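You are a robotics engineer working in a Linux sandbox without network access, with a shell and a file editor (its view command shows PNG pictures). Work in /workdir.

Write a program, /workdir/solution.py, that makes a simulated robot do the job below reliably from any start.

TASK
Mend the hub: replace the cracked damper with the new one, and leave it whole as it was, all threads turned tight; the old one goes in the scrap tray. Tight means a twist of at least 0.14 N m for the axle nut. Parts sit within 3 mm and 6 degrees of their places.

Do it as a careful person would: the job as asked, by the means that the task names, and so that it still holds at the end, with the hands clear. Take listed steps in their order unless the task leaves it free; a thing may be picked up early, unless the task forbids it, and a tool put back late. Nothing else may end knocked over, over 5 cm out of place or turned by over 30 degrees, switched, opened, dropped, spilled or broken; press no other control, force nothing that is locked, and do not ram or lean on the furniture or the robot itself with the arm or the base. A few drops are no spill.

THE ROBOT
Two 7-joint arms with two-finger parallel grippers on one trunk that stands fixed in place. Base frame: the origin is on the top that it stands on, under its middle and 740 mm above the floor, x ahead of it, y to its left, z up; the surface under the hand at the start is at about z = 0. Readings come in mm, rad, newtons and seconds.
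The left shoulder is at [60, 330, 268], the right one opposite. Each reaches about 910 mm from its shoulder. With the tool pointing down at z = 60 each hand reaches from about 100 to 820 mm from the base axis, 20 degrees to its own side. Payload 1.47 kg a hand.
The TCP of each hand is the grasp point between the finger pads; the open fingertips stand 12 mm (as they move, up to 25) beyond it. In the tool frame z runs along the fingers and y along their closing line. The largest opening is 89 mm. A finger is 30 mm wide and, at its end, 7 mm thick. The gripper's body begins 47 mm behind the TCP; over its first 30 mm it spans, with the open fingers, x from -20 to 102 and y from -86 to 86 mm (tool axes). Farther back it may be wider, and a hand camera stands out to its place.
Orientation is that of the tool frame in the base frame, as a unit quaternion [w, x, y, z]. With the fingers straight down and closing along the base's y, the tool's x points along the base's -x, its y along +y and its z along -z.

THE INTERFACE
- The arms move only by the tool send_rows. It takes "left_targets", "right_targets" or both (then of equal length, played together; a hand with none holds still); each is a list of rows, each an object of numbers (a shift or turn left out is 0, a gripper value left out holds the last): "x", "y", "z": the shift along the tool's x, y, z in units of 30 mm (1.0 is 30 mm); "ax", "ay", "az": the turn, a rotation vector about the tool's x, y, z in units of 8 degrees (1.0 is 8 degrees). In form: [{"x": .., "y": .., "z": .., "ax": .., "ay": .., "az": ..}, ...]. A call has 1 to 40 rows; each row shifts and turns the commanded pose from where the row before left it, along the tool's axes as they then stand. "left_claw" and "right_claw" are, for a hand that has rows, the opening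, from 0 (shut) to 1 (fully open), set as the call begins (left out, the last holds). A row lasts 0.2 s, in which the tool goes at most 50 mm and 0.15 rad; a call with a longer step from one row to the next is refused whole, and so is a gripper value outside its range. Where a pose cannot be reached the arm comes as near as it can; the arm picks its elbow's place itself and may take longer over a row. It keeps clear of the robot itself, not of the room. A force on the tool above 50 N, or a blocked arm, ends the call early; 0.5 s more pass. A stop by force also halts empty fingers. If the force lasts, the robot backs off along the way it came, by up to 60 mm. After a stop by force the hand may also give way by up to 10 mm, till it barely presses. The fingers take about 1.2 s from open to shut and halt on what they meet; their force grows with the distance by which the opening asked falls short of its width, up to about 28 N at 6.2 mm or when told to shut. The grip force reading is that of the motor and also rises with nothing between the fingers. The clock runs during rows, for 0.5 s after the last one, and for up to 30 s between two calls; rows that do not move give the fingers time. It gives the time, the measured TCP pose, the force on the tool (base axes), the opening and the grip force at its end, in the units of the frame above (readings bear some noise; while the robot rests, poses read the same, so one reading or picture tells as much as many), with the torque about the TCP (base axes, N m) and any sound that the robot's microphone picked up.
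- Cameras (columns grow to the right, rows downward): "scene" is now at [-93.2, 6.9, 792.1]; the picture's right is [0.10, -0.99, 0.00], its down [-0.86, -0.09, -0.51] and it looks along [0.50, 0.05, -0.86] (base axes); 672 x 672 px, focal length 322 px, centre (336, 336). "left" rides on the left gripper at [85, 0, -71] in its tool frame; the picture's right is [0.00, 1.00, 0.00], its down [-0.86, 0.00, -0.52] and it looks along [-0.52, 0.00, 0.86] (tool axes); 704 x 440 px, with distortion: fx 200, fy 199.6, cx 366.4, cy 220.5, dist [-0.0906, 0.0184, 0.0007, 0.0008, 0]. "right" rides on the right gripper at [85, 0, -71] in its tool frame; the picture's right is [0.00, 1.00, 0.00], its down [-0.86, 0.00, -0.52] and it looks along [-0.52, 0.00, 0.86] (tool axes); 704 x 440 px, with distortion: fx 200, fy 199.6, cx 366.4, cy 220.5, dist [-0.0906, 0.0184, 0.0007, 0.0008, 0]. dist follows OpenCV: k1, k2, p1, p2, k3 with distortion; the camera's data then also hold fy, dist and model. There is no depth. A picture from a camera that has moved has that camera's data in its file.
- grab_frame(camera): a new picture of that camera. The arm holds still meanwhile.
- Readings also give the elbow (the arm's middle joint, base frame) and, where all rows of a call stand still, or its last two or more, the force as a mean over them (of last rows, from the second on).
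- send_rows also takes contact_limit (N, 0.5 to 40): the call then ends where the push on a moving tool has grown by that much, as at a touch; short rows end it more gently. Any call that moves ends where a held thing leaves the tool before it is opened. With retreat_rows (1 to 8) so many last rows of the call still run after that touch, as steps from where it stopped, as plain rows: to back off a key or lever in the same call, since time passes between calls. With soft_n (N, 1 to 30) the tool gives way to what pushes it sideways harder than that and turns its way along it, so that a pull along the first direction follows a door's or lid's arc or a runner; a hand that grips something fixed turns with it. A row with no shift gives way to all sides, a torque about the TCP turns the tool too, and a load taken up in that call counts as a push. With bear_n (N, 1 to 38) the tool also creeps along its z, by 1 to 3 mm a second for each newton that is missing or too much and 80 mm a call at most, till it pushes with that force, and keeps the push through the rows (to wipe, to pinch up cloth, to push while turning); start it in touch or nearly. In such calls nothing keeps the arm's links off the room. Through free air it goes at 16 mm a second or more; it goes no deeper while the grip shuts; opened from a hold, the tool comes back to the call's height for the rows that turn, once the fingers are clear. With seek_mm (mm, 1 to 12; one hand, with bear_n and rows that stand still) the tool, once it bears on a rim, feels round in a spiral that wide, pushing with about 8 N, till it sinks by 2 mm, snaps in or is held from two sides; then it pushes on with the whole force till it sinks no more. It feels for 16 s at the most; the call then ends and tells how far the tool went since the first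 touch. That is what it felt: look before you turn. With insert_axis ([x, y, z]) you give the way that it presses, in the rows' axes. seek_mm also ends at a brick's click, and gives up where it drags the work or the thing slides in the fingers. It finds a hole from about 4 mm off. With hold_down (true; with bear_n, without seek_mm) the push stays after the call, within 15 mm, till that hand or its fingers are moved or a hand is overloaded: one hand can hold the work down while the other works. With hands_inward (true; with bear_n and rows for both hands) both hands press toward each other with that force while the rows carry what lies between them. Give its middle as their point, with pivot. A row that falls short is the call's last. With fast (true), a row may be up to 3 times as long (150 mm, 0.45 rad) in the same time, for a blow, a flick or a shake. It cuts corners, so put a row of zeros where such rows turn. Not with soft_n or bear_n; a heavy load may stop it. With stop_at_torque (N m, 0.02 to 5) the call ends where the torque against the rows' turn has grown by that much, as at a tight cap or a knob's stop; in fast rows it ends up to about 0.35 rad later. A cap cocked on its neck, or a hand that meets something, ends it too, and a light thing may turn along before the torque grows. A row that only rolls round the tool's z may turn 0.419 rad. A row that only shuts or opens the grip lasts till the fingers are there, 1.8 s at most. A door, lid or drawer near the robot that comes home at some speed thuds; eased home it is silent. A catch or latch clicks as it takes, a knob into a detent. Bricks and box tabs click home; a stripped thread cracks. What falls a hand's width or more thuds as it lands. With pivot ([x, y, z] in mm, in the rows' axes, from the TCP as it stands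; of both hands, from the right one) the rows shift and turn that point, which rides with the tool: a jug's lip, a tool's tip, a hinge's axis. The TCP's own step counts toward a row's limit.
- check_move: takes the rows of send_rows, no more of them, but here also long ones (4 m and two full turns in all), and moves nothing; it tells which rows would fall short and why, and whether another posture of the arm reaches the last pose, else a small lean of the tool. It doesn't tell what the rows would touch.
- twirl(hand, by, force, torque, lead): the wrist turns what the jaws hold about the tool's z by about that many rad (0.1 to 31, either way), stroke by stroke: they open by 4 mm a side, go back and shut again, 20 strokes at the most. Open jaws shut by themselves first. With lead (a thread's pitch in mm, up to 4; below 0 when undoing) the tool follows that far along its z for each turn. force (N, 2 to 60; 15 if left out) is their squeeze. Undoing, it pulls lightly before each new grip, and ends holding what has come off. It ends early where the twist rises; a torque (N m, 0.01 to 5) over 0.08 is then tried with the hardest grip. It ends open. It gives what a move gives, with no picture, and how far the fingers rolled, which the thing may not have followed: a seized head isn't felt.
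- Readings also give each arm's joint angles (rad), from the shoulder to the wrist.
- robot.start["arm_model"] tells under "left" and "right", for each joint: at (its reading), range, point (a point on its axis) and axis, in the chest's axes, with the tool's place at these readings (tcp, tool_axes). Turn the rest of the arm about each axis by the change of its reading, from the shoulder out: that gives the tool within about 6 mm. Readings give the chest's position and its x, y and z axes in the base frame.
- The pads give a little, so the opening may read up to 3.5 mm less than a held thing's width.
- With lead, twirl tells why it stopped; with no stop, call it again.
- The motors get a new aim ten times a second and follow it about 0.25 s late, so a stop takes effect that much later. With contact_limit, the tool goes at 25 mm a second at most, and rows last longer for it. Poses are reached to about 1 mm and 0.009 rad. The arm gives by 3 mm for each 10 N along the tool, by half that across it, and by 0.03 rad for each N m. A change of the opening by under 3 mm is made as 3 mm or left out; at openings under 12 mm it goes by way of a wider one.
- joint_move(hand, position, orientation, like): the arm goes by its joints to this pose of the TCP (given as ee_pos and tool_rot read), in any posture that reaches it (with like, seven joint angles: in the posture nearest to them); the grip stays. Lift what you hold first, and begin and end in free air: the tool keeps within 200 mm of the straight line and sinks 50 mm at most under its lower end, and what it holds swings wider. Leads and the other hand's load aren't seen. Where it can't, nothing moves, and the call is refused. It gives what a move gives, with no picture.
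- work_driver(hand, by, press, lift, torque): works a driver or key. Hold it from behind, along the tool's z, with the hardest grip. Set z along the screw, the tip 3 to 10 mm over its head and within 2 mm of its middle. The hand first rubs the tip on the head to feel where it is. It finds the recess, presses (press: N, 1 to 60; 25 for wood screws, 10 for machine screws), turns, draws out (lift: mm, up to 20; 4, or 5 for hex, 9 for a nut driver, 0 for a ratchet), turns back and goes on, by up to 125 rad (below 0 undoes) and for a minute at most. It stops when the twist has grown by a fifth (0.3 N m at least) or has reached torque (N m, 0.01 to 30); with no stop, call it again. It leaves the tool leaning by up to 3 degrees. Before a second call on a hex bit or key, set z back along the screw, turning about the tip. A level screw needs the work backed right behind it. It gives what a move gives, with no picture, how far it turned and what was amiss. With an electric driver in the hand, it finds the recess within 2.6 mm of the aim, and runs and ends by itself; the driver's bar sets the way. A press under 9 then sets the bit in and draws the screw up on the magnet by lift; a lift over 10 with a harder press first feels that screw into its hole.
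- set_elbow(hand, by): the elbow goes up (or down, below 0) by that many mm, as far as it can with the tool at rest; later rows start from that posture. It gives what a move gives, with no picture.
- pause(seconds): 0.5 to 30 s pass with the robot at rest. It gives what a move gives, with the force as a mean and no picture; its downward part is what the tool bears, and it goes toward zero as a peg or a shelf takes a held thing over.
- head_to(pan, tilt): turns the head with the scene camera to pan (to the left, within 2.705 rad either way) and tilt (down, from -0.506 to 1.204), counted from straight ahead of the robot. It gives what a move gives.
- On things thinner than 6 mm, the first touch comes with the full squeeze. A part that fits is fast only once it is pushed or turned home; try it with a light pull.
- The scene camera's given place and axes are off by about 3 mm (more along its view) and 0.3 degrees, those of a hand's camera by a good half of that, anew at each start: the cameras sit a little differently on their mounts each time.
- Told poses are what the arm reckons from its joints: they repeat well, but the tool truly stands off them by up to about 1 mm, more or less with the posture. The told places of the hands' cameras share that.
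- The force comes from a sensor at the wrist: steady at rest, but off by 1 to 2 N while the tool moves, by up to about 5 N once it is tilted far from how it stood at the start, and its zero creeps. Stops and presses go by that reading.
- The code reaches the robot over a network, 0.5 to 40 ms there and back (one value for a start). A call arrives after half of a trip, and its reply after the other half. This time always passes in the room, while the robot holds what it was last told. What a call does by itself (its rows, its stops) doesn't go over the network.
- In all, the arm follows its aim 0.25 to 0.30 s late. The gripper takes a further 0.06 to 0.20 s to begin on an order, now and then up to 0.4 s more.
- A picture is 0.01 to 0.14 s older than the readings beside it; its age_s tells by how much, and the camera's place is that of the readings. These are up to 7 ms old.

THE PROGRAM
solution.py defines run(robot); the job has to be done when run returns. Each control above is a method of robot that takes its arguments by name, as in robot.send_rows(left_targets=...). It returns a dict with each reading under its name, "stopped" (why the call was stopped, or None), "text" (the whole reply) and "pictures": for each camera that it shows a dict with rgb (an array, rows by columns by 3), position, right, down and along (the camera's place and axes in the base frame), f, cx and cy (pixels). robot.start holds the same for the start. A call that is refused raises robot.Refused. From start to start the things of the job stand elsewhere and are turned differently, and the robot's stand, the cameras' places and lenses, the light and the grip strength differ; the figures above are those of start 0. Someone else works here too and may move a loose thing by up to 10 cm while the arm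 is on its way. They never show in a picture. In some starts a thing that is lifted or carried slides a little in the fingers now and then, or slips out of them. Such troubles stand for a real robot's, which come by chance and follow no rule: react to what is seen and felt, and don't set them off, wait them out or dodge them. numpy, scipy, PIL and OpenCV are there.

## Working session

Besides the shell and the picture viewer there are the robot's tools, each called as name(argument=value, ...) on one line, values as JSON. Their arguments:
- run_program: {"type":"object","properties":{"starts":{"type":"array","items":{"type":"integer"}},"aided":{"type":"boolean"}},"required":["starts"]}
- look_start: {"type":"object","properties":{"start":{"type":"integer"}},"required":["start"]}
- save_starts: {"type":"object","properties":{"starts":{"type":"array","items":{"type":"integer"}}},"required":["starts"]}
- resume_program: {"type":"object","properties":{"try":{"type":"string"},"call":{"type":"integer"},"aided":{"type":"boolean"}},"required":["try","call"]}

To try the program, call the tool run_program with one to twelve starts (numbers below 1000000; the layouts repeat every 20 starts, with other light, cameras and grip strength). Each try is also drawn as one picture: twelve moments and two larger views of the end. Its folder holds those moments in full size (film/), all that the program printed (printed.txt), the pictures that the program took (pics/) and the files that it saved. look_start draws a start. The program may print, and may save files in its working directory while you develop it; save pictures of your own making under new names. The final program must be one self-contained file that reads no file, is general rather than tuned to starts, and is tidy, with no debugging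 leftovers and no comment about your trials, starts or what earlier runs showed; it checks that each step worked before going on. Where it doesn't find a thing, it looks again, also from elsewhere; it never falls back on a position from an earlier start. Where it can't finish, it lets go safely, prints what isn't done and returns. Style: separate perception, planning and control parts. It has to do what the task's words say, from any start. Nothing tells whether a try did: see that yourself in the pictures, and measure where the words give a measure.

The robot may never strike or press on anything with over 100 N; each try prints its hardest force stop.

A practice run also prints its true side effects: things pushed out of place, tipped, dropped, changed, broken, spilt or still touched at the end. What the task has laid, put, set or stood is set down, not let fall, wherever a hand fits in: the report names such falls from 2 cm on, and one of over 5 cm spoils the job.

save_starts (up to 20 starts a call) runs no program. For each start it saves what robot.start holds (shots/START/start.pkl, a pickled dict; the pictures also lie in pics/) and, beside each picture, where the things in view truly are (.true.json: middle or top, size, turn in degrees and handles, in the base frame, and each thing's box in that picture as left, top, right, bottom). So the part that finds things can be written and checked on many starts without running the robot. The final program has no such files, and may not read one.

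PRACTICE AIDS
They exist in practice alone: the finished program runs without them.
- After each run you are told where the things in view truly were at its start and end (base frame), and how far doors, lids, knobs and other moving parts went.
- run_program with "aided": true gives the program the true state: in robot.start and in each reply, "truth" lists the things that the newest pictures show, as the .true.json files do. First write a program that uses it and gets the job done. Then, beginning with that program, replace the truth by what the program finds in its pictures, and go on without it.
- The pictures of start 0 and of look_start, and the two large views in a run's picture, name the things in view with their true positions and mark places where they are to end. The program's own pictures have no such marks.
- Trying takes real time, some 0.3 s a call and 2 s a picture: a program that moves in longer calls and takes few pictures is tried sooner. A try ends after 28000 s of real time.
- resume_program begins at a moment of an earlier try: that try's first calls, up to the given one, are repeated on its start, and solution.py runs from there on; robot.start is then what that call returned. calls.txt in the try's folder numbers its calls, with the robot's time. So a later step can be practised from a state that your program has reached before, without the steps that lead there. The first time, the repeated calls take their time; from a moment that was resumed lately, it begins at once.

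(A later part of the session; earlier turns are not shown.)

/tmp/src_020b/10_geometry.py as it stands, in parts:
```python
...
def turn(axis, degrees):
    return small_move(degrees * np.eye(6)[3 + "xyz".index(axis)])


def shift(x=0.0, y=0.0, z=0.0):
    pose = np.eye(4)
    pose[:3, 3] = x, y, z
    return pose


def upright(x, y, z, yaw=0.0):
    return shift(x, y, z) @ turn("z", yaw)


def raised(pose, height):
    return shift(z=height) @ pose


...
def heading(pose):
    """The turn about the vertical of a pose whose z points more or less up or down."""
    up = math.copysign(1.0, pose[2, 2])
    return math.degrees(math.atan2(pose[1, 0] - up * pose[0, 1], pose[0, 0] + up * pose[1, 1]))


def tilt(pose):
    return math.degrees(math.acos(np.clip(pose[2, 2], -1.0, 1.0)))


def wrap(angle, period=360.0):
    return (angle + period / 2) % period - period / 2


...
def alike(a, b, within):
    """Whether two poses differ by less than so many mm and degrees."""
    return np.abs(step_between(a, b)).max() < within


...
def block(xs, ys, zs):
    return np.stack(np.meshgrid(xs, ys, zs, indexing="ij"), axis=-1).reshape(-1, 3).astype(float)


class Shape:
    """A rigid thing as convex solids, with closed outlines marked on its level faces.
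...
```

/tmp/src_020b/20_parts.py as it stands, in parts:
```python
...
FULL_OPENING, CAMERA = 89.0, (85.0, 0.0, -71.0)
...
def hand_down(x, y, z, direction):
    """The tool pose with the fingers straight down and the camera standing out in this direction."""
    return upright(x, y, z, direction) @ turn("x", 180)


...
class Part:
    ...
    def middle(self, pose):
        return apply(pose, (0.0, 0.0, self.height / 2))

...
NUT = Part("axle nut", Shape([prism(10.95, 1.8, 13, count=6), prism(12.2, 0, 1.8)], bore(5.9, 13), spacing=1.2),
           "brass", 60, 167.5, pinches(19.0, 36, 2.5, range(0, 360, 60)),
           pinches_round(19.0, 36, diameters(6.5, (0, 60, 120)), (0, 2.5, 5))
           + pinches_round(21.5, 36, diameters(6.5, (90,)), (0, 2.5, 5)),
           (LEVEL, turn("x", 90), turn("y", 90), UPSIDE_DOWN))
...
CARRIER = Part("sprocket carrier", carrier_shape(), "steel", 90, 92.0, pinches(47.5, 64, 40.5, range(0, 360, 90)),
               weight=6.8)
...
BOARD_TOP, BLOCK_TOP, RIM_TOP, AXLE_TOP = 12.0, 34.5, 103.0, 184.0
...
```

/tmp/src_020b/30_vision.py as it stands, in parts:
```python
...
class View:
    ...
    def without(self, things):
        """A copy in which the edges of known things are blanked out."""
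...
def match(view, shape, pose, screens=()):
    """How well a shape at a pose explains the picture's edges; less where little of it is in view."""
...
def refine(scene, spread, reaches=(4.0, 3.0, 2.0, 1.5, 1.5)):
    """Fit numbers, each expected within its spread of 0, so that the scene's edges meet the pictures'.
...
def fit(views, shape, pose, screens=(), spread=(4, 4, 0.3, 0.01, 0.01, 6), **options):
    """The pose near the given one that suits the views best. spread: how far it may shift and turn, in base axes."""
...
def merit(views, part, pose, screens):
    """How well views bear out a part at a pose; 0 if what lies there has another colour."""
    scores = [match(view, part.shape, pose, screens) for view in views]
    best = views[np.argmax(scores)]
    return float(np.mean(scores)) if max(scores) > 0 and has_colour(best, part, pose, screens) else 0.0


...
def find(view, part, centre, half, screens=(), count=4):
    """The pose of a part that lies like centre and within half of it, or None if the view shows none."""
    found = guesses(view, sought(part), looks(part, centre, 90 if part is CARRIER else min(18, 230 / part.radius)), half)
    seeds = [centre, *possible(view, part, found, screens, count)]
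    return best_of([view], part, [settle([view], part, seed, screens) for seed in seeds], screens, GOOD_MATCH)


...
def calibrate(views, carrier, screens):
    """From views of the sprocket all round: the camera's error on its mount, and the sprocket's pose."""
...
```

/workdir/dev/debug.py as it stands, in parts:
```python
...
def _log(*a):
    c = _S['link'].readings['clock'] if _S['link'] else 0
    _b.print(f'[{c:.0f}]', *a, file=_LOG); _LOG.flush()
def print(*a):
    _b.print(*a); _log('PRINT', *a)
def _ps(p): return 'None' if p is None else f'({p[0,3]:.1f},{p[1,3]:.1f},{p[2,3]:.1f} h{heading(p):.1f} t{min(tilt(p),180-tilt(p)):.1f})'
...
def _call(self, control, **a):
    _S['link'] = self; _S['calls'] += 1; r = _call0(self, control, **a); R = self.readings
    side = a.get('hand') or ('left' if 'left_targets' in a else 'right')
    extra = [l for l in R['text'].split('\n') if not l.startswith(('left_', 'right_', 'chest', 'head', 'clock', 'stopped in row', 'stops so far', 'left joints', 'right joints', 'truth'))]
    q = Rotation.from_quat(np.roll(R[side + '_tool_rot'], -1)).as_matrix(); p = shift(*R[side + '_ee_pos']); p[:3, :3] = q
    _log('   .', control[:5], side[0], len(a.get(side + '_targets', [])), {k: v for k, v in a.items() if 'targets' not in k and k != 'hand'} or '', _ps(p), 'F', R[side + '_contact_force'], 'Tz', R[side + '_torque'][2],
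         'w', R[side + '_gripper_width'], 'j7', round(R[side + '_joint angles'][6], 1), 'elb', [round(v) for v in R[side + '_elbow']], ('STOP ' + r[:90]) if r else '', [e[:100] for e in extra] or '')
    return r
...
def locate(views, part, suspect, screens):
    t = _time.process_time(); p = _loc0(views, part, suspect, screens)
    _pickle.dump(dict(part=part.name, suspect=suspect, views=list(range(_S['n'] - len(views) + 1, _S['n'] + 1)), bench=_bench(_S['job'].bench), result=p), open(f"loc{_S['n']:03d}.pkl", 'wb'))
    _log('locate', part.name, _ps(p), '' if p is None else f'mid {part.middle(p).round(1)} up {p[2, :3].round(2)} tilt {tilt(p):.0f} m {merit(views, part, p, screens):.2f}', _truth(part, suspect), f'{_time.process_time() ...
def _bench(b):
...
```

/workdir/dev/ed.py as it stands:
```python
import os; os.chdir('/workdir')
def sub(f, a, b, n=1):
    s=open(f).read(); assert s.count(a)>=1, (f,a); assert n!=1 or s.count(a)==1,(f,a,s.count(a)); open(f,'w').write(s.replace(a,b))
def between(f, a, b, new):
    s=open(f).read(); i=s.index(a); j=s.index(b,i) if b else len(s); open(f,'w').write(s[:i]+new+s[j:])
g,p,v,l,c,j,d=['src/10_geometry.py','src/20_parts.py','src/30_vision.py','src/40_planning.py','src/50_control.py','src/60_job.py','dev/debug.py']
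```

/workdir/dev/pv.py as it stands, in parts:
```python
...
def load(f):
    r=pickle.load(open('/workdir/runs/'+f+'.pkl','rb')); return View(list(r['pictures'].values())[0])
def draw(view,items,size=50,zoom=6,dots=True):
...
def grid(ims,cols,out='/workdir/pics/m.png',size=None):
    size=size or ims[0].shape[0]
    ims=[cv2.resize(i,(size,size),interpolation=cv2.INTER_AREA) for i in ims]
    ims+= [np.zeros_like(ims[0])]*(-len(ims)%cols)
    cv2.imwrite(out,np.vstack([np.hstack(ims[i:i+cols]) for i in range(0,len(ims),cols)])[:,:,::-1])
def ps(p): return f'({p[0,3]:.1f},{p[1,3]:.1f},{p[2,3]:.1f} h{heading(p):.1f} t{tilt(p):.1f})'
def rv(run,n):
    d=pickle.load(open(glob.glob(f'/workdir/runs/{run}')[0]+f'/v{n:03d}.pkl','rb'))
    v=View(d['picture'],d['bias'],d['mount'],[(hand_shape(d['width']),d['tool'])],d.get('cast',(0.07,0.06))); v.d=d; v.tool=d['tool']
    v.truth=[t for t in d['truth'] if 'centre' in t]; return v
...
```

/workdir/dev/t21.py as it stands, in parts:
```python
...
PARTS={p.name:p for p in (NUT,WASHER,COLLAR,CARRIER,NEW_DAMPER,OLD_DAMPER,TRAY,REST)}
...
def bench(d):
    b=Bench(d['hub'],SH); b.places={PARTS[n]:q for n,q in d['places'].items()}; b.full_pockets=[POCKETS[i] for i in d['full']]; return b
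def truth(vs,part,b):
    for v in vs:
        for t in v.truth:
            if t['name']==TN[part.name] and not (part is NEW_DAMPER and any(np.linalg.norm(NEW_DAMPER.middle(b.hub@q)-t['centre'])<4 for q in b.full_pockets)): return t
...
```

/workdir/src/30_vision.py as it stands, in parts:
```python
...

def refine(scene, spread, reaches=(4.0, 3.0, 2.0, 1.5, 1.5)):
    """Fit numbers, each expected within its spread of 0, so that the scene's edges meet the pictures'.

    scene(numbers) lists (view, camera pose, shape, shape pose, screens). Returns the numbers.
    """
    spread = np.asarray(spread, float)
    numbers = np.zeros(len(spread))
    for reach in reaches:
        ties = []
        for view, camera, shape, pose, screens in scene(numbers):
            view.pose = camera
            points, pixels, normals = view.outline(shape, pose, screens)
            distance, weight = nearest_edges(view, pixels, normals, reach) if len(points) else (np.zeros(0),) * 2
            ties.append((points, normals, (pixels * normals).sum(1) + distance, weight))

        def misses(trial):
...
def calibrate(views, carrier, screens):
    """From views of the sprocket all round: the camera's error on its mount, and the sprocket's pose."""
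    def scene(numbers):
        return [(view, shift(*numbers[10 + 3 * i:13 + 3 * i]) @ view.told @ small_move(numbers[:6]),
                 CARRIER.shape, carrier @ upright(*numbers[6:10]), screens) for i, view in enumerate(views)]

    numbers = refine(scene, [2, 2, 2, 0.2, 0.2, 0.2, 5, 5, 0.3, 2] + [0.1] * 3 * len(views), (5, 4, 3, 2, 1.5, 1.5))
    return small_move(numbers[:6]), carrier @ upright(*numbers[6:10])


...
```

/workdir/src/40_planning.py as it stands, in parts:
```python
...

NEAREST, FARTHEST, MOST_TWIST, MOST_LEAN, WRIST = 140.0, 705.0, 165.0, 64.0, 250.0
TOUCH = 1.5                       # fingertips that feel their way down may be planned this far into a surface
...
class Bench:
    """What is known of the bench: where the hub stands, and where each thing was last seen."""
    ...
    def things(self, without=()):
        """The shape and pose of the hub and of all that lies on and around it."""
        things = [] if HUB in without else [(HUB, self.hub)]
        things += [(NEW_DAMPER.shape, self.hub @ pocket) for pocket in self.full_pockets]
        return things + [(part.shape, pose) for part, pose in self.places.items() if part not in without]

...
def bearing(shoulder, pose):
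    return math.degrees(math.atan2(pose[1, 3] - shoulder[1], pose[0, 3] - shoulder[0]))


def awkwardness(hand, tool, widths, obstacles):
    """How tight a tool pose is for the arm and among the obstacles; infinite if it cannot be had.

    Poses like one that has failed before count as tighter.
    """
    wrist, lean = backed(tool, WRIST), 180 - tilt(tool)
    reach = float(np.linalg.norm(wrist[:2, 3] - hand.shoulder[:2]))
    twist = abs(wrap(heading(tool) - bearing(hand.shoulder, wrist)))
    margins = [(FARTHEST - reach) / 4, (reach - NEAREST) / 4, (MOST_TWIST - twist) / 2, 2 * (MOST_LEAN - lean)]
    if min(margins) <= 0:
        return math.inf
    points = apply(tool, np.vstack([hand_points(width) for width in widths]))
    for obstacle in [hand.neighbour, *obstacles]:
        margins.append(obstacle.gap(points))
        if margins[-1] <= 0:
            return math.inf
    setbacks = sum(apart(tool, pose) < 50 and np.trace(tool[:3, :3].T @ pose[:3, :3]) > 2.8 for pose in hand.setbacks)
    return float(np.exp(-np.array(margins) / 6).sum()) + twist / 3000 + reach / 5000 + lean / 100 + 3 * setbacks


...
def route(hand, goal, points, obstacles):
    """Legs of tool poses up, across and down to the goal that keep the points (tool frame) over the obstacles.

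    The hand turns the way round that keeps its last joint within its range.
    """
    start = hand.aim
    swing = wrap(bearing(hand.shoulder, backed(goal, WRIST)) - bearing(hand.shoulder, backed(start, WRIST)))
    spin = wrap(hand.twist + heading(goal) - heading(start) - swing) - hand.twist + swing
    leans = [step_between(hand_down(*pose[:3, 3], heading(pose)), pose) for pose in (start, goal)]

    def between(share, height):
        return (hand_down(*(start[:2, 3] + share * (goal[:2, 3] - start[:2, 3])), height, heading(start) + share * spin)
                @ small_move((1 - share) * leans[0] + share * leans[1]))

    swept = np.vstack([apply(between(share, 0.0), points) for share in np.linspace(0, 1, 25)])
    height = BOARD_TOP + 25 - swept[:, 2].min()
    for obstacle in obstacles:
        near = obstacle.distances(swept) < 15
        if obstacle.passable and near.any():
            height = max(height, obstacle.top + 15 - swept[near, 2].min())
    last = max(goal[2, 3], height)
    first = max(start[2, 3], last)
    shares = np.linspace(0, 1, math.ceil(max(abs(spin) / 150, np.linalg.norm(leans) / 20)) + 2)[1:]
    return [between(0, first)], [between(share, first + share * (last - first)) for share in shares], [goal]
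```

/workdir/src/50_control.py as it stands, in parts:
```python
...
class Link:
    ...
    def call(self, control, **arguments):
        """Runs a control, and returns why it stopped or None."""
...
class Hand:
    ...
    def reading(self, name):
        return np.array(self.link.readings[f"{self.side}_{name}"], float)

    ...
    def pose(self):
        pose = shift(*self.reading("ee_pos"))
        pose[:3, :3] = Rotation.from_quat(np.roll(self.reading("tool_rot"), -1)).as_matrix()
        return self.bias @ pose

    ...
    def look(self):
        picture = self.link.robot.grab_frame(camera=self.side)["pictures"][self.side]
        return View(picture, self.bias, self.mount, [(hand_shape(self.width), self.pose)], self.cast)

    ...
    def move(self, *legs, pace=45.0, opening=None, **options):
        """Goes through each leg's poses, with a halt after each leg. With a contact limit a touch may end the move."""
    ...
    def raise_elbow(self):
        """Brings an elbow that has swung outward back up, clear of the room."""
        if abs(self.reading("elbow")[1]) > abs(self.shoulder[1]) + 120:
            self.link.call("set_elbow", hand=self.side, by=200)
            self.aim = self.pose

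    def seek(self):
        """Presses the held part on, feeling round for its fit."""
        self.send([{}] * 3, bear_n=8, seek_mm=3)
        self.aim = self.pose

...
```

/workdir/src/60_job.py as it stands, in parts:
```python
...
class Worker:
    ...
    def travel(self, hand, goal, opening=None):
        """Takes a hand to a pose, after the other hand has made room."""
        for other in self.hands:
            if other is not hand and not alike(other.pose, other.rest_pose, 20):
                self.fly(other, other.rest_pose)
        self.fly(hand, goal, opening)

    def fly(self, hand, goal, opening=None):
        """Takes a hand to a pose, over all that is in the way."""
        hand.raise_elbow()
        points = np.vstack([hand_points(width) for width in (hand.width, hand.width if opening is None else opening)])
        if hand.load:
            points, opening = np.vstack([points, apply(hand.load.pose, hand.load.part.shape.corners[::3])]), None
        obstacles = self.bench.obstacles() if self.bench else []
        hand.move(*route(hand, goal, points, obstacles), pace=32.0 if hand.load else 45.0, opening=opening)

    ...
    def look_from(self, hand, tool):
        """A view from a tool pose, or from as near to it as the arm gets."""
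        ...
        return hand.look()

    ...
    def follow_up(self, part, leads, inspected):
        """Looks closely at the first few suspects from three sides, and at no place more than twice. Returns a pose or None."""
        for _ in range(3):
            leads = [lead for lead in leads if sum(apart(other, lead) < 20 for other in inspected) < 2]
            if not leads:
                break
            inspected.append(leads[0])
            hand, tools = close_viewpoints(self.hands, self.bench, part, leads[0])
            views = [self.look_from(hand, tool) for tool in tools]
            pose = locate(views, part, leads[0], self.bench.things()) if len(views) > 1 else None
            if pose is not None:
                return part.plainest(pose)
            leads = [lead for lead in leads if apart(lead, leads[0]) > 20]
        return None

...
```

run_program(starts=[0], aided=true)

```text
start 0: the program ran to its end; ended at 296 s after 146 calls; force stops 0; side effects: none; picture: runs/025_start0/film.png
truly, at the start (base frame, mm): damper middle [343.0, 78.0, 24.0], turned -132.0 degrees; sprocket carrier middle [284.0, -105.0, 119.0], turned -90.0 degrees; axle collar middle [284.0, -105.0, 156.0], turned -90.0 degrees; axle washer middle [284.0, -105.0, 166.0], turned -90.0 degrees; axle nut middle [284.0, -105.0, 174.0], turned -90.0 degrees; scrap tray top [372.0, 225.0, 16.0], turned -90.0 degrees; scrap tray middle [372.0, 225.0, 26.0], turned -90.0 degrees; wheel hub middle [284.0, -105.0, 98.0], turned -90.0 degrees; hub board middle [352.0, -105.0, 10.0], turned -90.0 degrees; blue work t-shirt middle [318.0, 443.0, 43.0], its own corners (two of the hem, then the upper outer ends) [[434.0, 409.0, 2.0], [364.0, 551.0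, 2.0], [314.0, 521.0, 9.0], [343.0, 401.0, 1.0]], the middle of its top edge [251.0, 547.0, 5.0], 12% lying open
truly, at the end (base frame, mm): damper middle [343.0, 78.0, 24.0], turned -132.0 degrees; damper middle [312.0, -133.0, 100.0], turned -45.0 degrees; sprocket carrier middle [284.0, -105.0, 119.0], turned -90.0 degrees; axle collar middle [284.0, -105.0, 156.0], turned -90.0 degrees; axle washer middle [284.0, -105.0, 166.0], turned -90.0 degrees; axle nut middle [284.0, -105.0, 174.0], turned -90.0 degrees; cracked damper middle [256.0, -133.0, 100.0], turned -135.0 degrees; scrap tray top [372.0, 225.0, 16.0], turned -90.0 degrees; hub leaflet middle [642.0, -336.0, 133.0], turned -91.0 degrees; blue work t-shirt middle [318.0, 443.0, 43.0], its own corners (two of the hem, then the upper outer ends) [[434.0, 409.0, 2.0], [364.0, 551.0, 2.0], [314.0, 521.0, 9.0], [343.0, 401.0, 1.0]], the middle of its top edge [251.0, 547.0, 5.0], 12% lying open; wheel hub middle [284.0, -105.0, 98.0], turned -90.0 degrees; scrap tray middle [372.0, 225.0, 26.0], turned -90.0 degrees; hub board middle [352.0, -105.0, 10.0], turned -90.0 degrees; yellow bullet plug middle [224.0, 666.0, 6.0], turned -180.0 degrees; green bullet plug middle [260.0, 696.0, 6.0], turned -180.0 degrees; red bullet plug middle [152.0, 666.0, 6.0], turned -180.0 degrees
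  0.4  -0.8  -0.2   2.4  -0.2   1.6   0.2
```

```bash
cd /workdir; cat runs/025_start0/map.txt
```

```text
260 30    0 | X | MISHAP   0.6  -1.8  -1.2   3.2  -1.5   1.5   0.8
260 30   30 | X | MISHAP   0.3  -1.6  -1.4   3.2  -1.4   1.2   0.1
260 30   60 |   0.4  -0.9  -1.5   3.1  -0.9   0.5  -1.0 |  -0.4  -0.4   0.2   3.0   0.1   0.6  -1.1
260 30   90 |   0.6  -1.1  -1.6   2.8  -0.8   0.9  -1.3 |  -0.4  -0.4   0.2   3.0   0.1   0.6  -1.7
260 30  -30 | X | MISHAP   0.7  -1.4  -1.1   3.2  -1.6   1.3   1.5
260 30  -60 |  -0.5  -0.5   0.6   3.1  -0.6   0.4   1.9 |  -0.2  -0.4  -0.1   3.0  -0.1   0.6   1.1
260 30  -90 |  -0.5  -0.3   0.6   2.9  -0.5   0.7   2.3 |  -0.3  -0.4   0.1   3.0   0.0   0.6   1.5
260 45    0 | X | MISHAP   0.7  -2.0  -1.0   3.2  -1.4   1.7   0.8
260 45   30 | X | MISHAP   0.4  -2.0  -1.2   3.2  -1.3   1.5   0.2
260 45   60 |   0.3  -1.1  -1.8   3.0  -0.9   0.6  -1.2 |  -0.4  -0.4   0.2   3.0   0.2   0.6  -1.2
260 45   90 |   0.6  -1.3  -1.7   2.7  -0.8   1.0  -1.5 |   0.0  -0.4  -0.4   3.0  -0.3   0.6  -1.4
260 45  -30 | X | MISHAP   1.0  -1.9  -0.9   3.2  -1.5   1.8   1.3
260 45  -60 |  -0.3  -0.3   0.5   3.0  -1.1   0.7   2.5 |   0.0  -0.4  -0.4   3.0  -0.3   0.6   1.2
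260 45  -90 |  -0.8  -0.0   1.1   2.7  -0.8   1.0   2.7 |  -0.4  -0.4   0.2   3.0   0.1   0.6   1.5
380 30    0 |  -0.9   0.0   0.6   3.0   0.0  -0.4  -0.0 |   0.4   0.0  -0.7   2.6   0.0   0.6  -0.0
380 30   30 |   1.1  -0.4  -1.7   2.9  -0.3  -0.1  -0.6 |   0.7   0.0  -1.0   2.6   0.0   0.6  -0.5
380 30   60 |   1.1  -0.7  -1.7   2.7  -0.5   0.3  -1.0 |   0.6  -0.0  -0.9   2.6  -0.0   0.6  -1.0
380 30   90 |   1.2  -0.9  -1.8   2.5  -0.5   0.7  -1.4 |   1.6   0.0  -1.9   2.6  -0.0   0.6  -1.6
380 30  -30 |  -0.6  -0.0   0.3   2.7  -1.6   0.2   2.0 |  -0.4  -0.0   0.1   2.6  -0.0   0.6   0.5
380 30  -60 |  -0.4   0.0   0.3   2.6  -1.1   0.6   2.1 |  -0.4  -0.0   0.1   2.6   0.0   0.6   1.0
380 30  -90 |  -0.3   0.1   0.3   2.5  -0.8   0.9   2.4 |  -0.4  -0.0   0.2   2.6  -0.0   0.6   1.6
380 45    0 |  -0.8   0.4   0.6   3.0   0.2  -1.0  -0.2 |   0.5   0.0  -0.8   2.6   0.0   0.6  -0.0
380 45   30 |   1.2  -0.6  -2.0   3.0  -0.4  -0.5  -0.8 |   0.9  -0.0  -1.2   2.6  -0.0   0.6  -0.5
380 45   60 |   1.0  -1.0  -1.9   2.7  -0.6   0.3  -1.2 |   1.3   0.4  -1.5   2.5   0.7   0.7  -1.5
380 45   90 |   1.1  -1.2  -1.8   2.4  -0.5   0.9  -1.5 |   2.0   0.0  -2.3   2.6  -0.0   0.6  -1.6
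380 45  -30 |  -1.7  -1.0   1.6   2.9  -0.8  -0.5   1.8 |  -0.8  -0.0   0.5   2.6   0.0   0.6   0.5
380 45  -60 |  -0.6   0.1   0.7   2.6  -1.4   0.9   2.5 |  -0.7   0.0   0.5   2.6   0.0   0.6   1.0
380 45  -90 |  -0.4   0.3   0.5   2.3  -1.0   1.2   2.7 |  -0.7  -0.0   0.4   2.6   0.0   0.6   1.6
```

```bash
cd /workdir; python3 - <<'E'
exec(open('/workdir/dev/ed.py').read())
sub(v,'def refine(scene, spread, reaches=(4.0, 3.0, 2.0, 1.5, 1.5)):','def refine(scene, spread, reaches=(4.0, 3.0, 2.0, 1.5, 1.5), start=0.0):')
sub(v,'    numbers = np.zeros(len(spread))\n','    numbers = np.zeros(len(spread)) + start\n')
sub(v,'''    numbers = refine(scene, [2, 2, 2, 0.2, 0.2, 0.2, 5, 5, 0.3, 2] + [0.1] * 3 * len(views), (5, 4, 3, 2, 1.5, 1.5))
''','''    def offset(view):
        seen = find(view, CARRIER, carrier, 30)
        return np.zeros(3) if seen is None else (carrier - seen + view.pose - view.told)[:3, 3]

    numbers = refine(scene, [2, 2, 2, 0.2, 0.2, 0.2, 5, 5, 0.3, 2] + [0.1] * 3 * len(views), (3, 3, 2, 1.5, 1.5),
                     start=np.concatenate([np.zeros(10), *map(offset, views)]))
''')
# reach in three dimensions
sub(l,'NEAREST, FARTHEST, MOST_TWIST, MOST_LEAN, WRIST = 140.0, 705.0, 165.0, 64.0, 250.0',
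 'WRIST, WRIST_OFFSET = 250.0, 76.0  # the wrist lies so far behind the TCP, and so far off the tool\'s axis\nLEAST_STRETCH, MOST_STRETCH, MOST_TWIST, MOST_LEAN = 110.0, 635.0, 165.0, 64.0\nTURNING_HEIGHT = 250.0            # the hand changes its lean up here, where no two joints of the arm come in line')
sub(l,'''    twist = abs(wrap(heading(tool) - bearing(hand.shoulder, wrist)))
    margins = [(FARTHEST - reach) / 4, (reach - NEAREST) / 4, (MOST_TWIST''','''    stretch = math.hypot(max(reach - WRIST_OFFSET, 0), wrist[2, 3] - hand.shoulder[2])
    twist = abs(wrap(heading(tool) - bearing(hand.shoulder, wrist)))
    margins = [(MOST_STRETCH - stretch) / 4, (min(stretch, reach) - LEAST_STRETCH) / 5, (MOST_TWIST''')
sub(l,'''    height = BOARD_TOP + 25 - swept[:, 2].min()
''','''    height = max(BOARD_TOP + 25 - swept[:, 2].min(), TURNING_HEIGHT * (np.abs(leans[0] - leans[1]).max() > 15))
''')
sub(l,'''    last = max(goal[2, 3], height)
    first = max(start[2, 3], last)
''','''    first, last = max(start[2, 3], height), max(goal[2, 3], height)
''')
sub(c,'''    def seek(self):''','''    def unwind(self):
        """If shoulder or wrist have twisted far round, goes up high and back into the arm's plainest posture."""
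        if np.abs(self.reading("joint angles")[[2, 4]]).max() > (2.3 if self.load else 1.5):
            with suppress(Unreachable):
                self.move(raised(self.aim, max(380 - self.aim[2, 3], 0)))
            if self.pose[2, 3] > TURNING_HEIGHT:
                self.link.call("joint_move", hand=self.side, position=(self.shoulder + (260, 0, 130)).tolist(),
                               orientation=[0, 1, 0, 0], like=[0, -0.7, 0, 2.1, 0, 1.7, 0])
                self.aim = self.pose

    def seek(self):''')
sub(j,'''        hand.raise_elbow()
''','''        hand.raise_elbow()
        hand.unwind()
''')
sub(j,'''            views = [self.look_from(hand, tool) for tool in tools]
''','''            views = [view for view, reached in ((self.look_from(hand, tool), alike(hand.pose, tool, 20)) for tool in tools) if reached]
''')
sub(j,'tries=7','tries=10')
sub(d,"""'j7', round(R[side + '_joint angles'][6], 1), 'elb', [round(v) for v in R[side + '_elbow']],""","""'J', *[round(v, 1) for v in R[side + '_joint angles']], 'ez', round(R[side + '_elbow'][2]),""")
sub(d,"[e[:100] for e in extra]","[e.replace('hand out of reach, approached as far as the arm can', '')[:100] for e in extra]")
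sub(d,"""    _log('locate', part.name, _ps(p),""","""    _log('locate', part.name, 'lead', part.middle(suspect).round(), _ps(p),""")
E
python3 - <<'E'
exec(open('/workdir/dev/pv.py').read())
print(np.roll(Rotation.from_matrix(hand_down(0,0,0,0)[:3,:3]).as_quat(),1))
import itertools
for run,first in (('023_start41',2),('023_start24',2),('023_start39',2),('023_start44',2),('020_start30',2)):
    v0=rv(run,1); c=find(v0,CARRIER,shift(330,v0.tool[1,3]/2,92),330); c=upright(*c[:3,3],wrap(heading(c),90))
    for off in ((0,0),(6,-6),(-10,3)):
        vs=[rv(run,n) for n in range(first,first+5)]; cc=shift(*off)@c; b=Bench(raised(cc,-cc[2,3]),[np.array([60,-330,268.]),np.array([60,330,268.])]); sc=b.things([CARRIER])
        t=time.time(); m,p=calibrate(vs,cc,sc); print(run,ps(cc),m[:3,3],ps(p),[round(match(v,CARRIER.shape,p,sc),2) for v in vs],round(time.time()-t,1))
E
```

```text
[0. 1. 0. 0.]
023_start41 (228.1,-202.9,92.2 h0.2 t0.0) [ 3.14 -0.05  0.65] (234.4,-204.4,92.2 h0.1 t0.0) [0.75, 0.62, 0.77, 0.72, 0.72] 4.0
023_start41 (234.1,-208.9,92.2 h0.2 t0.0) [ 3.16 -0.03  0.64] (234.4,-204.4,92.2 h0.1 t0.0) [0.76, 0.63, 0.77, 0.71, 0.73] 3.8
023_start41 (218.1,-199.9,92.2 h0.2 t0.0) [ 3.15 -0.06  0.65] (234.4,-204.4,92.2 h0.2 t0.0) [0.73, 0.57, 0.75, 0.65, 0.69] 3.9
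023_start24 (232.9,-202.5,92.2 h0.1 t0.0) [-0.78  0.86  0.74] (234.3,-204.4,92.2 h-0.1 t0.0) [0.74, 0.64, 0.77, 0.71, 0.74] 4.3
023_start24 (238.9,-208.5,92.2 h0.1 t0.0) [-0.77  0.86  0.75] (234.3,-204.4,92.2 h-0.1 t0.0) [0.74, 0.63, 0.75, 0.68, 0.73] 3.9
023_start24 (222.9,-199.5,92.2 h0.1 t0.0) [-0.78  0.83  0.73] (234.3,-204.4,92.2 h-0.1 t0.0) [0.73, 0.59, 0.75, 0.66, 0.71] 3.9
023_start39 (285.5,-104.0,92.4 h0.1 t0.0) [-0.52 -0.8   1.97] (284.1,-104.5,92.4 h0.2 t0.0) [0.73, 0.6, 0.73, 0.63, 0.73] 5.1
023_start39 (291.5,-110.0,92.4 h0.1 t0.0) [-0.49 -0.79  2.03] (284.1,-104.5,92.4 h0.2 t0.0) [0.71, 0.55, 0.7, 0.6, 0.7] 4.0
023_start39 (275.5,-101.0,92.4 h0.1 t0.0) [-0.58 -0.82  1.98] (284.1,-104.5,92.4 h0.2 t0.0) [0.73, 0.56, 0.72, 0.6, 0.69] 3.8
023_start44 (231.2,-200.8,92.4 h0.4 t0.0) [ 1.14 -1.34  4.23] (234.5,-204.8,92.5 h0.0 t0.0) [0.75, 0.6, 0.75, 0.63, 0.69] 4.1
023_start44 (237.2,-206.8,92.4 h0.4 t0.0) [ 1.14 -1.35  4.21] (234.5,-204.8,92.5 h0.0 t0.0) [0.75, 0.61, 0.75, 0.64, 0.69] 4.4
023_start44 (221.2,-197.8,92.4 h0.4 t0.0) [ 1.13 -1.38  4.21] (234.5,-204.8,92.5 h0.0 t0.0) [0.73, 0.55, 0.74, 0.59, 0.66] 3.5
020_start30 (236.2,-54.5,91.9 h-0.2 t0.0) [-2.24  0.51  1.7 ] (234.3,-54.5,91.9 h0.0 t0.0) [0.76, 0.64, 0.76, 0.66, 0.75] 4.1
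020_start30 (242.2,-60.5,91.9 h-0.2 t0.0) [-2.23  0.53  1.73] (234.4,-54.5,91.9 h-0.0 t0.0) [0.73, 0.59, 0.73, 0.63, 0.72] 4.4
020_start30 (226.2,-51.5,91.9 h-0.2 t0.0) [-2.23  0.51  1.71] (234.4,-54.5,91.9 h0.0 t0.0) [0.75, 0.6, 0.75, 0.65, 0.72] 3.9
```

```bash
cd /workdir; python3 - <<'E'
exec(open('/workdir/dev/ed.py').read())
sub(j,'''            views = [view for view, reached in ((self.look_from(hand, tool), alike(hand.pose, tool, 20)) for tool in tools) if reached]
''','''            views = []
            for tool in tools:
                with suppress(Unreachable):
                    self.travel(hand, tool, FULL_OPENING)
                    views.append(hand.look())
''')
E
ls runs/023_start24/{sus,loc}*.pkl runs/023_start40/{sus,loc}*.pkl runs/023_start44/{sus,loc}*.pkl 2>/dev/null | sed 's/runs.023_//' | tr '\n' ' '; cat > /tmp/a.py <<'E'
exec(open('/workdir/dev/t21.py').read().split("if __name__")[0])
ims=[]
for run,ns in (('023_start24',sys.argv[1]),('023_start40',sys.argv[2])):
    for n in eval(ns):
        v=rv(run,n); hub=upright(*[t['centre'][:2] for t in v.truth if t['name']=='wheel hub'][0],100)
        ims.append(draw(v,[(NUT.shape,hub)],size=110,zoom=2,dots=False))
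grid(ims,4,size=330)
E
for f in runs/023_start24/loc*.pkl runs/023_start40/loc*.pkl runs/023_start44/loc*.pkl; do python3 - $f <<'E'
import pickle,sys,numpy as np
d=pickle.load(open(sys.argv[1],'rb'))
if 'damper' in d['part']: print(sys.argv[1][9:],d['suspect'][:3,3].round(),d['result'] is not None,end=' | ')
E
done
```

```text
start24/loc026.pkl start24/loc029.pkl start24/loc039.pkl start24/loc050.pkl start24/loc068.pkl start24/loc071.pkl start24/loc075.pkl start24/loc082.pkl start24/loc085.pkl start24/loc088.pkl start24/loc092.pkl start24/loc097.pkl start24/loc100.pkl start24/sus023.pkl start24/sus036.pkl start24/sus047.pkl start24/sus065.pkl start24/sus072.pkl start24/sus079.pkl start24/sus089.pkl start24/sus094.pkl start40/loc018.pkl start40/loc024.pkl start40/loc050.pkl start40/loc056.pkl start40/loc067.pkl start40/loc073.pkl start40/loc076.pkl start40/loc079.pkl start40/loc086.pkl start40/loc089.pkl start40/loc092.pkl start40/loc096.pkl start40/loc099.pkl start40/loc102.pkl start40/loc106.pkl start40/loc109.pkl start40/loc112.pkl start40/loc116.pkl start40/sus015.pkl start40/sus021.pkl start40/sus047.pkl start40/sus053.pkl start40/sus064.pkl start40/sus070.pkl start40/sus083.pkl start40/sus093.pkl start40/sus103.pkl start40/sus113.pkl start44/loc018.pkl start44/loc033.pkl start44/loc039.pkl start44/loc050.pkl start44/loc057.pkl start44/loc071.pkl start44/loc077.pkl start44/loc083.pkl start44/loc094.pkl start44/loc100.pkl start44/loc106.pkl start44/loc113.pkl start44/loc119.pkl start44/loc122.pkl start44/loc125.pkl start44/loc129.pkl start44/loc132.pkl start44/sus015.pkl start44/sus030.pkl start44/sus036.pkl start44/sus047.pkl start44/sus054.pkl start44/sus068.pkl start44/sus074.pkl start44/sus080.pkl start44/sus091.pkl start44/sus097.pkl start44/sus103.pkl start44/sus110.pkl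 start44/sus116.pkl start44/sus126.pkl start24/loc068.pkl [ 293. -159.   57.] False | start24/loc071.pkl [ 302. -267.   34.] False | start24/loc075.pkl [ 211. -257.  132.] True | start24/loc082.pkl [ 240. -166.  136.] False | start24/loc085.pkl [ 299. -282.   13.] False | start24/loc088.pkl [ 395. -233.   34.] False | start24/loc092.pkl [ 115. -144.   12.] True | start24/loc097.pkl [ 252. -163.  134.] False | start24/loc100.pkl [-132.   -4.   31.] True | start40/loc050.pkl [289.  51.  38.] True | start40/loc056.pkl [456.  61.  19.] True | start40/loc067.pkl [351.  88.  30.] True | start40/loc073.pkl [456. 176.  45.] False | start40/loc076.pkl [429. 200.  35.] False | start40/loc079.pkl [413.  66.  21.] True | start40/loc086.pkl [ 248. -111.  140.] False | start40/loc089.pkl [ 237. -213.   49.] False | start40/loc092.pkl [ 239. -183.   57.] False | start40/loc096.pkl [ 359. -105.   12.] False | start40/loc099.pkl [ 257. -126.  147.] False | start40/loc102.pkl [ 317. -137.  123.] False | start40/loc106.pkl [ 266. -130.  130.] False | start40/loc109.pkl [ 251. -151.  125.] False | start40/loc112.pkl [ 277. -155.  121.] False | start40/loc116.pkl [ 356. -347.   35.] True | start44/loc071.pkl [315. -42.  38.] True | start44/loc077.pkl [ 416. -112.   30.] True | start44/loc083.pkl [401. -88.  11.] True | start44/loc094.pkl [100. -61.  23.] True | start44/loc100.pkl [365. -37.  37.] True | start44/loc106.pkl [ 422. -113.   41.] True | start44/loc113.pkl [ 411. -106.   31.] True | start44/loc119.pkl [363. -39.  36.] False | start44/loc122.pkl [381. 116.  30.] False | start44/loc125.pkl [382. 141.  36.] False | start44/loc129.pkl [385. 112.  37.] False | start44/loc132.pkl [311.  18.  44.] True | 
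```

```bash
cd /workdir; find runs/023_start24 runs/023_start40 runs/023_start44 -name 'sus*.pkl' | sort | sed 's/runs.023_//' | tr '\n' ' '; echo; for s in 24 44; do grep -E "suspects|locate" runs/023_start$s/log.txt | grep "damper" | cut -c1-150; echo; done
```

```text
start24/sus023.pkl start24/sus036.pkl start24/sus047.pkl start24/sus065.pkl start24/sus072.pkl start24/sus079.pkl start24/sus089.pkl start24/sus094.pkl start40/sus015.pkl start40/sus021.pkl start40/sus047.pkl start40/sus053.pkl start40/sus064.pkl start40/sus070.pkl start40/sus083.pkl start40/sus093.pkl start40/sus103.pkl start40/sus113.pkl start44/sus015.pkl start44/sus030.pkl start44/sus036.pkl start44/sus047.pkl start44/sus054.pkl start44/sus068.pkl start44/sus074.pkl start44/sus080.pkl start44/sus091.pkl start44/sus097.pkl start44/sus103.pkl start44/sus110.pkl start44/sus116.pkl start44/sus126.pkl 
[613] suspects new damper 14 ['(123.2,-215.3,41.1 h161.1 t83.6)'] TRUE 206,-177,88/100 h134 t0 34s
[658] locate new damper None  TRUE 262,-177,88/100 h45 t0 11s
[687] locate new damper None  TRUE 263,-234,88/100 h-46 t0 11s
[702] suspects new damper 16 ['(211.3,-257.2,131.8 h-90.7 t87.7)'] TRUE 263,-234,88/100 h-46 t0 26s
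[744] locate new damper (194.9,-226.9,106.2 h-136.3 t0.0) mid [ 194.9 -226.9  118.2] up [-0.  0.  1.] tilt 0 m 0.66 TRUE 195,-228,102/117 h-136 t5 14s
[787] suspects new damper 15 ['(240.2,-165.6,135.7 h92.2 t4.9)'] TRUE 206,-177,88/100 h134 t0 28s
[831] locate new damper None  TRUE 262,-177,88/100 h45 t0 15s
[872] locate new damper None  TRUE 263,-234,88/100 h-46 t0 14s
[890] locate new damper None  TRUE 263,-234,88/100 h-46 t0 15s
[906] suspects new damper 22 ['(115.1,-143.5,12.1 h-149.7 t3.0)'] TRUE 263,-234,88/100 h-46 t0 28s
[937] locate new damper (92.8,-136.8,29.4 h-116.0 t66.5) mid [ 103.  -132.7   24.6] up [-0.68 -0.62 -0.4 ] tilt 114 m 0.75 TRUE 206,-177,88/100 h134 t
[966] suspects new damper 10 ['(-8.9,-30.9,33.4 h-43.9 t80.4)'] TRUE 206,-177,88/100 h134 t0 22s
[1009] locate new damper None  TRUE 262,-177,88/100 h45 t0 8s
[1021] locate new damper (-119.5,-4.3,27.5 h173.0 t90.0) mid [-110.1    3.1   27.5] up [0.71 0.71 0.  ] tilt 90 m 0.44 TRUE 206,-177,88/100 h134 t0 10

[641] suspects cracked damper 15 ['(315.4,-42.1,37.5 h58.6 t1.6)'] TRUE 314,-43,12/24 h58 t180 27s
[686] locate cracked damper (315.3,-42.9,35.6 h57.9 t0.0) mid [315.3 -42.9  23.6] up [-0.  0. -1.] tilt 180 m 0.66 TRUE 314,-43,12/24 h58 t180 11s
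[739] suspects cracked damper 15 ['(416.1,-112.4,30.0 h89.5 t89.5)'] TRUE 415,-100,12/29 h180 t90 26s
[779] locate cracked damper (415.5,-88.2,29.0 h-89.8 t90.0) mid [ 415.6 -100.2   29. ] up [ 1.  0. -0.] tilt 90 m 0.65 TRUE 415,-100,12/29 h180 t90 12
[822] suspects cracked damper 19 ['(400.8,-87.9,11.3 h119.2 t8.4)'] TRUE 403,-87,12/24 h119 t0 34s
[867] locate cracked damper (404.5,-87.4,12.0 h119.5 t0.0) mid [404.5 -87.4  24. ] up [0. 0. 1.] tilt 0 m 0.62 TRUE 403,-87,12/24 h119 t0 16s
[942] suspects new damper 9 ['(100.2,-61.2,23.3 h15.6 t89.9)'] TRUE 85,-66,0/17 h106 t90 25s
[978] locate new damper (72.3,-70.5,17.6 h-165.1 t90.0) mid [ 83.9 -67.4  17.6] up [-1.  0. -0.] tilt 90 m 0.73 TRUE 85,-66,0/17 h106 t90 10s
[1023] suspects new damper 8 ['(364.9,-37.1,36.8 h-0.1 t1.5)'] TRUE 363,-37,12/24 h0 t180 20s
[1058] locate new damper (364.7,-36.7,36.6 h-0.2 t0.0) mid [364.7 -36.7  24.6] up [ 0. -0. -1.] tilt 180 m 0.66 TRUE 363,-37,12/24 h0 t180 9s
[1094] suspects new damper 18 ['(422.5,-112.6,41.2 h137.0 t74.4)'] TRUE 394,-102,12/29 h-179 t90 20s
[1126] locate new damper (394.8,-91.3,28.7 h-89.4 t90.0) mid [ 394.9 -103.3   28.7] up [-1. -0.  0.] tilt 90 m 0.71 TRUE 394,-102,12/29 h-179 t90 8s
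[1182] suspects new damper 18 ['(411.2,-106.2,31.0 h105.1 t82.6)'] TRUE 404,-96,12/29 h-100 t90 20s
[1222] locate new damper (406.3,-106.8,29.2 h-80.4 t90.0) mid [404.3 -95.   29.2] up [-1. -0. -0.] tilt 90 m 0.65 TRUE 404,-96,12/29 h-100 t90 9s
[1261] suspects new damper 10 ['(363.5,-38.6,35.7 h-179.9 t0.7)'] TRUE 361,-38,12/24 h179 t180 20s
[1291] locate new damper None  TRUE 281,-3,12/24 h179 t180 9s
[1323] locate new damper None  TRUE 281,-3,12/24 h179 t180 14s
[1351] locate new damper None  TRUE 281,-3,12/24 h179 t180 14s
[1374] suspects new damper 11 ['(384.6,111.6,36.7 h-43.7 t70.2)'] TRUE 281,-3,12/24 h179 t180 28s
[1421] locate new damper None  TRUE 281,-3,12/24 h179 t180 11s
[1448] locate new damper (281.5,-3.2,36.5 h178.5 t0.0) mid [281.5  -3.2  24.5] up [-0.  0. -1.] tilt 180 m 0.78 TRUE 281,-3,12/24 h179 t180 10s
```

```bash
cd /workdir; cat > dev/t25.py <<'E'
exec(open('/workdir/dev/t21.py').read().split("if __name__")[0])
MIR=shift(0,0,24)@turn('x',180)
ims=[]
for f in sorted(glob.glob('/workdir/runs/0[12][0-9]_*/loc*.pkl')):
    d=pickle.load(open(f,'rb')); p=d['result']
    if 'damper' not in d['part'] or p is None: continue
    run=f.split('/')[-2]; part=PARTS[d['part']]; b=bench(d['bench']); vs=[rv(run,n) for n in d['views']]; t=truth(vs,part,b)
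    if t is None or np.linalg.norm(part.middle(p)-t['centre'])>6: continue
    vs=[v.without(b.things()) for v in vs]
    qs=[fit(vs,part.shape,q,b.things(),(1,1,1,1,1,1)) for q in (p,p@MIR)]
    print(len(ims)//3 if abs(tilt(p)-90)<30 else '  ',run,d['views'][-1],part.name[:3],'up',p[2,:3].round(1),'true t',t['tilt'],'yaw',t['yaw'],'x',p[:3,0].round(1),'y',p[:3,1].round(1),[round(merit(vs,part,q,b.things()),3) for q in qs])
    if abs(tilt(p)-90)<30: ims+=[draw(v,[(Shape([block((-6.3, 8.9), (-3.35, 3.35), (19, 24))]),qs[0],[(part.shape,raised(qs[0],-100))])],size=45,zoom=4) for v in vs]
grid(ims,6,size=220)
E
python3 dev/t25.py
```

```text
   019_start15 45 cra up [ 0.1 -0.6 -0.8] true t 142 yaw -27.0 x [ 0.9 -0.4  0.1] y [-0.3 -0.8 -0.6] [0.579, 0.538]
0 019_start15 51 cra up [-1. -0. -0.] true t 90 yaw 14.0 x [-0.  0. -1.] y [ 0.5  0.9 -0. ] [0.654, 0.618]
   019_start15 57 cra up [0. 0. 1.] true t 0 yaw -29.0 x [ 0.9 -0.5  0. ] y [0.5 0.9 0. ] [0.629, 0.536]
1 019_start15 68 new up [ 1. -0. -0.] true t 90 yaw -166.0 x [0. 0. 1.] y [ 0.8 -0.5 -0. ] [0.701, 0.65]
   019_start15 74 new up [0. 0. 1.] true t 0 yaw 150.0 x [-0.9  0.5  0. ] y [-0.5 -0.9  0. ] [0.663, 0.559]
2 019_start20 44 cra up [ 1.   0.  -0.2] true t 90 yaw 84.0 x [0.  0.2 1. ] y [ 1.  -0.1  0. ] [0.568, 0.573]
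3 019_start20 49 cra up [ 1. -0. -0.] true t 90 yaw 84.0 x [0. 0. 1.] y [ 1.  -0.1 -0. ] [0.519, 0.527]
4 019_start20 54 cra up [ 1. -0. -0.] true t 90 yaw 84.0 x [0. 0. 1.] y [ 1.  -0.1 -0. ] [0.515, 0.499]
5 019_start20 59 cra up [ 1. -0. -0.] true t 90 yaw 84.0 x [0. 0. 1.] y [ 1.  -0.1 -0. ] [0.521, 0.522]
6 019_start20 64 cra up [ 1. -0. -0.] true t 90 yaw 84.0 x [0. 0. 1.] y [ 1.  -0.1 -0. ] [0.512, 0.521]
7 019_start20 69 cra up [ 1.  0. -0.] true t 90 yaw 84.0 x [-0.  0.  1.] y [ 1.  -0.1  0. ] [0.508, 0.522]
   020_start26 47 new up [-0.  0.  1.] true t 0 yaw -109.0 x [-0.3 -0.9 -0. ] y [ 0.9 -0.3  0. ] [0.711, 0.646]
   020_start30 42 cra up [ 0. -0.  1.] true t 0 yaw -6.0 x [ 1.  -0.1  0. ] y [ 0.1  1.  -0. ] [0.627, 0.547]
8 021_start36 41 new up [ 0.9 -0.   0.5] true t 59 yaw -88.0 x [ 0.  -0.5  0.9] y [ 1.  0. -0.] [0.654, 0.605]
   023_start24 75 new up [-0.  0.  1.] true t 5 yaw -136.0 x [-0.7 -0.7 -0. ] y [ 0.7 -0.7  0. ] [0.622, 0.573]
   023_start39 37 cra up [-0. -0. -1.] true t 180 yaw 125.0 x [-0.6  0.8 -0. ] y [ 0.8  0.6 -0. ] [0.63, 0.58]
   023_start39 44 cra up [-0.  0. -1.] true t 180 yaw -102.0 x [-0.2 -1.  -0. ] y [-1.   0.2  0. ] [0.695, 0.638]
9 023_start39 57 cra up [-1. -0. -0.] true t 90 yaw 0.0 x [-0.  0. -1.] y [ 1.  0. -0.] [0.704, 0.663]
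10 023_start39 63 cra up [-1.  0. -0.] true t 90 yaw 9.0 x [-0. -0. -1.] y [-1. -0.  0.] [0.627, 0.601]
11 023_start40 50 cra up [ 1. -0. -0.] true t 90 yaw -162.0 x [ 0. -0.  1.] y [ 0.4 -0.9 -0. ] [0.679, 0.634]
   023_start40 56 cra up [ 0. -0.  1.] true t 0 yaw 150.0 x [-0.9  0.5  0. ] y [-0.5 -0.9 -0. ] [0.638, 0.554]
12 023_start40 67 new up [ 1. -0. -0.] true t 90 yaw -172.0 x [0. 0. 1.] y [ 0.8 -0.6 -0. ] [0.735, 0.71]
   023_start40 79 new up [-0. -0.  1.] true t 0 yaw 180.0 x [-1.  0. -0.] y [-0. -1. -0.] [0.69, 0.61]
   023_start43 68 new up [-0.  0.  1.] true t 0 yaw 142.0 x [-0.8  0.6 -0. ] y [-0.6 -0.8  0. ] [0.678, 0.589]
   023_start43 81 new up [-0.  0.  1.] true t 0 yaw -137.0 x [-0.7 -0.7 -0. ] y [ 0.7 -0.7  0. ] [0.749, 0.658]
   023_start43 97 new up [-0.  0.  1.] true t 0 yaw -138.0 x [-0.7 -0.7 -0. ] y [ 0.7 -0.7  0. ] [0.754, 0.667]
   023_start44 71 cra up [-0.  0. -1.] true t 180 yaw 58.0 x [ 0.5  0.8 -0. ] y [ 0.8 -0.5  0. ] [0.66, 0.612]
13 023_start44 77 cra up [ 1.  0. -0.] true t 90 yaw 180.0 x [ 0. -0.  1.] y [-1. -0.  0.] [0.657, 0.615]
   023_start44 83 cra up [0. 0. 1.] true t 0 yaw 119.0 x [-0.5  0.9  0. ] y [-0.9 -0.5  0. ] [0.624, 0.538]
14 023_start44 94 new up [-1.  0. -0.] true t 90 yaw 106.0 x [-0.  0. -1.] y [-0.3  1.   0. ] [0.729, 0.726]
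   023_start44 100 new up [ 0. -0. -1.] true t 180 yaw 0.0 x [ 1. -0.  0.] y [-0. -1. -0.] [0.661, 0.636]
15 023_start44 106 new up [-1. -0.  0.] true t 90 yaw -179.0 x [-0. -0. -1.] y [ 1.  0. -0.] [0.71, 0.663]
16 023_start44 113 new up [-1. -0. -0.] true t 90 yaw -100.0 x [ 0. -0. -1.] y [-1.  -0.2 -0. ] [0.647, 0.689]
   023_start44 132 new up [-0.  0. -1.] true t 180 yaw 179.0 x [-1.  0. -0.] y [0. 1. 0.] [0.777, 0.728]
```

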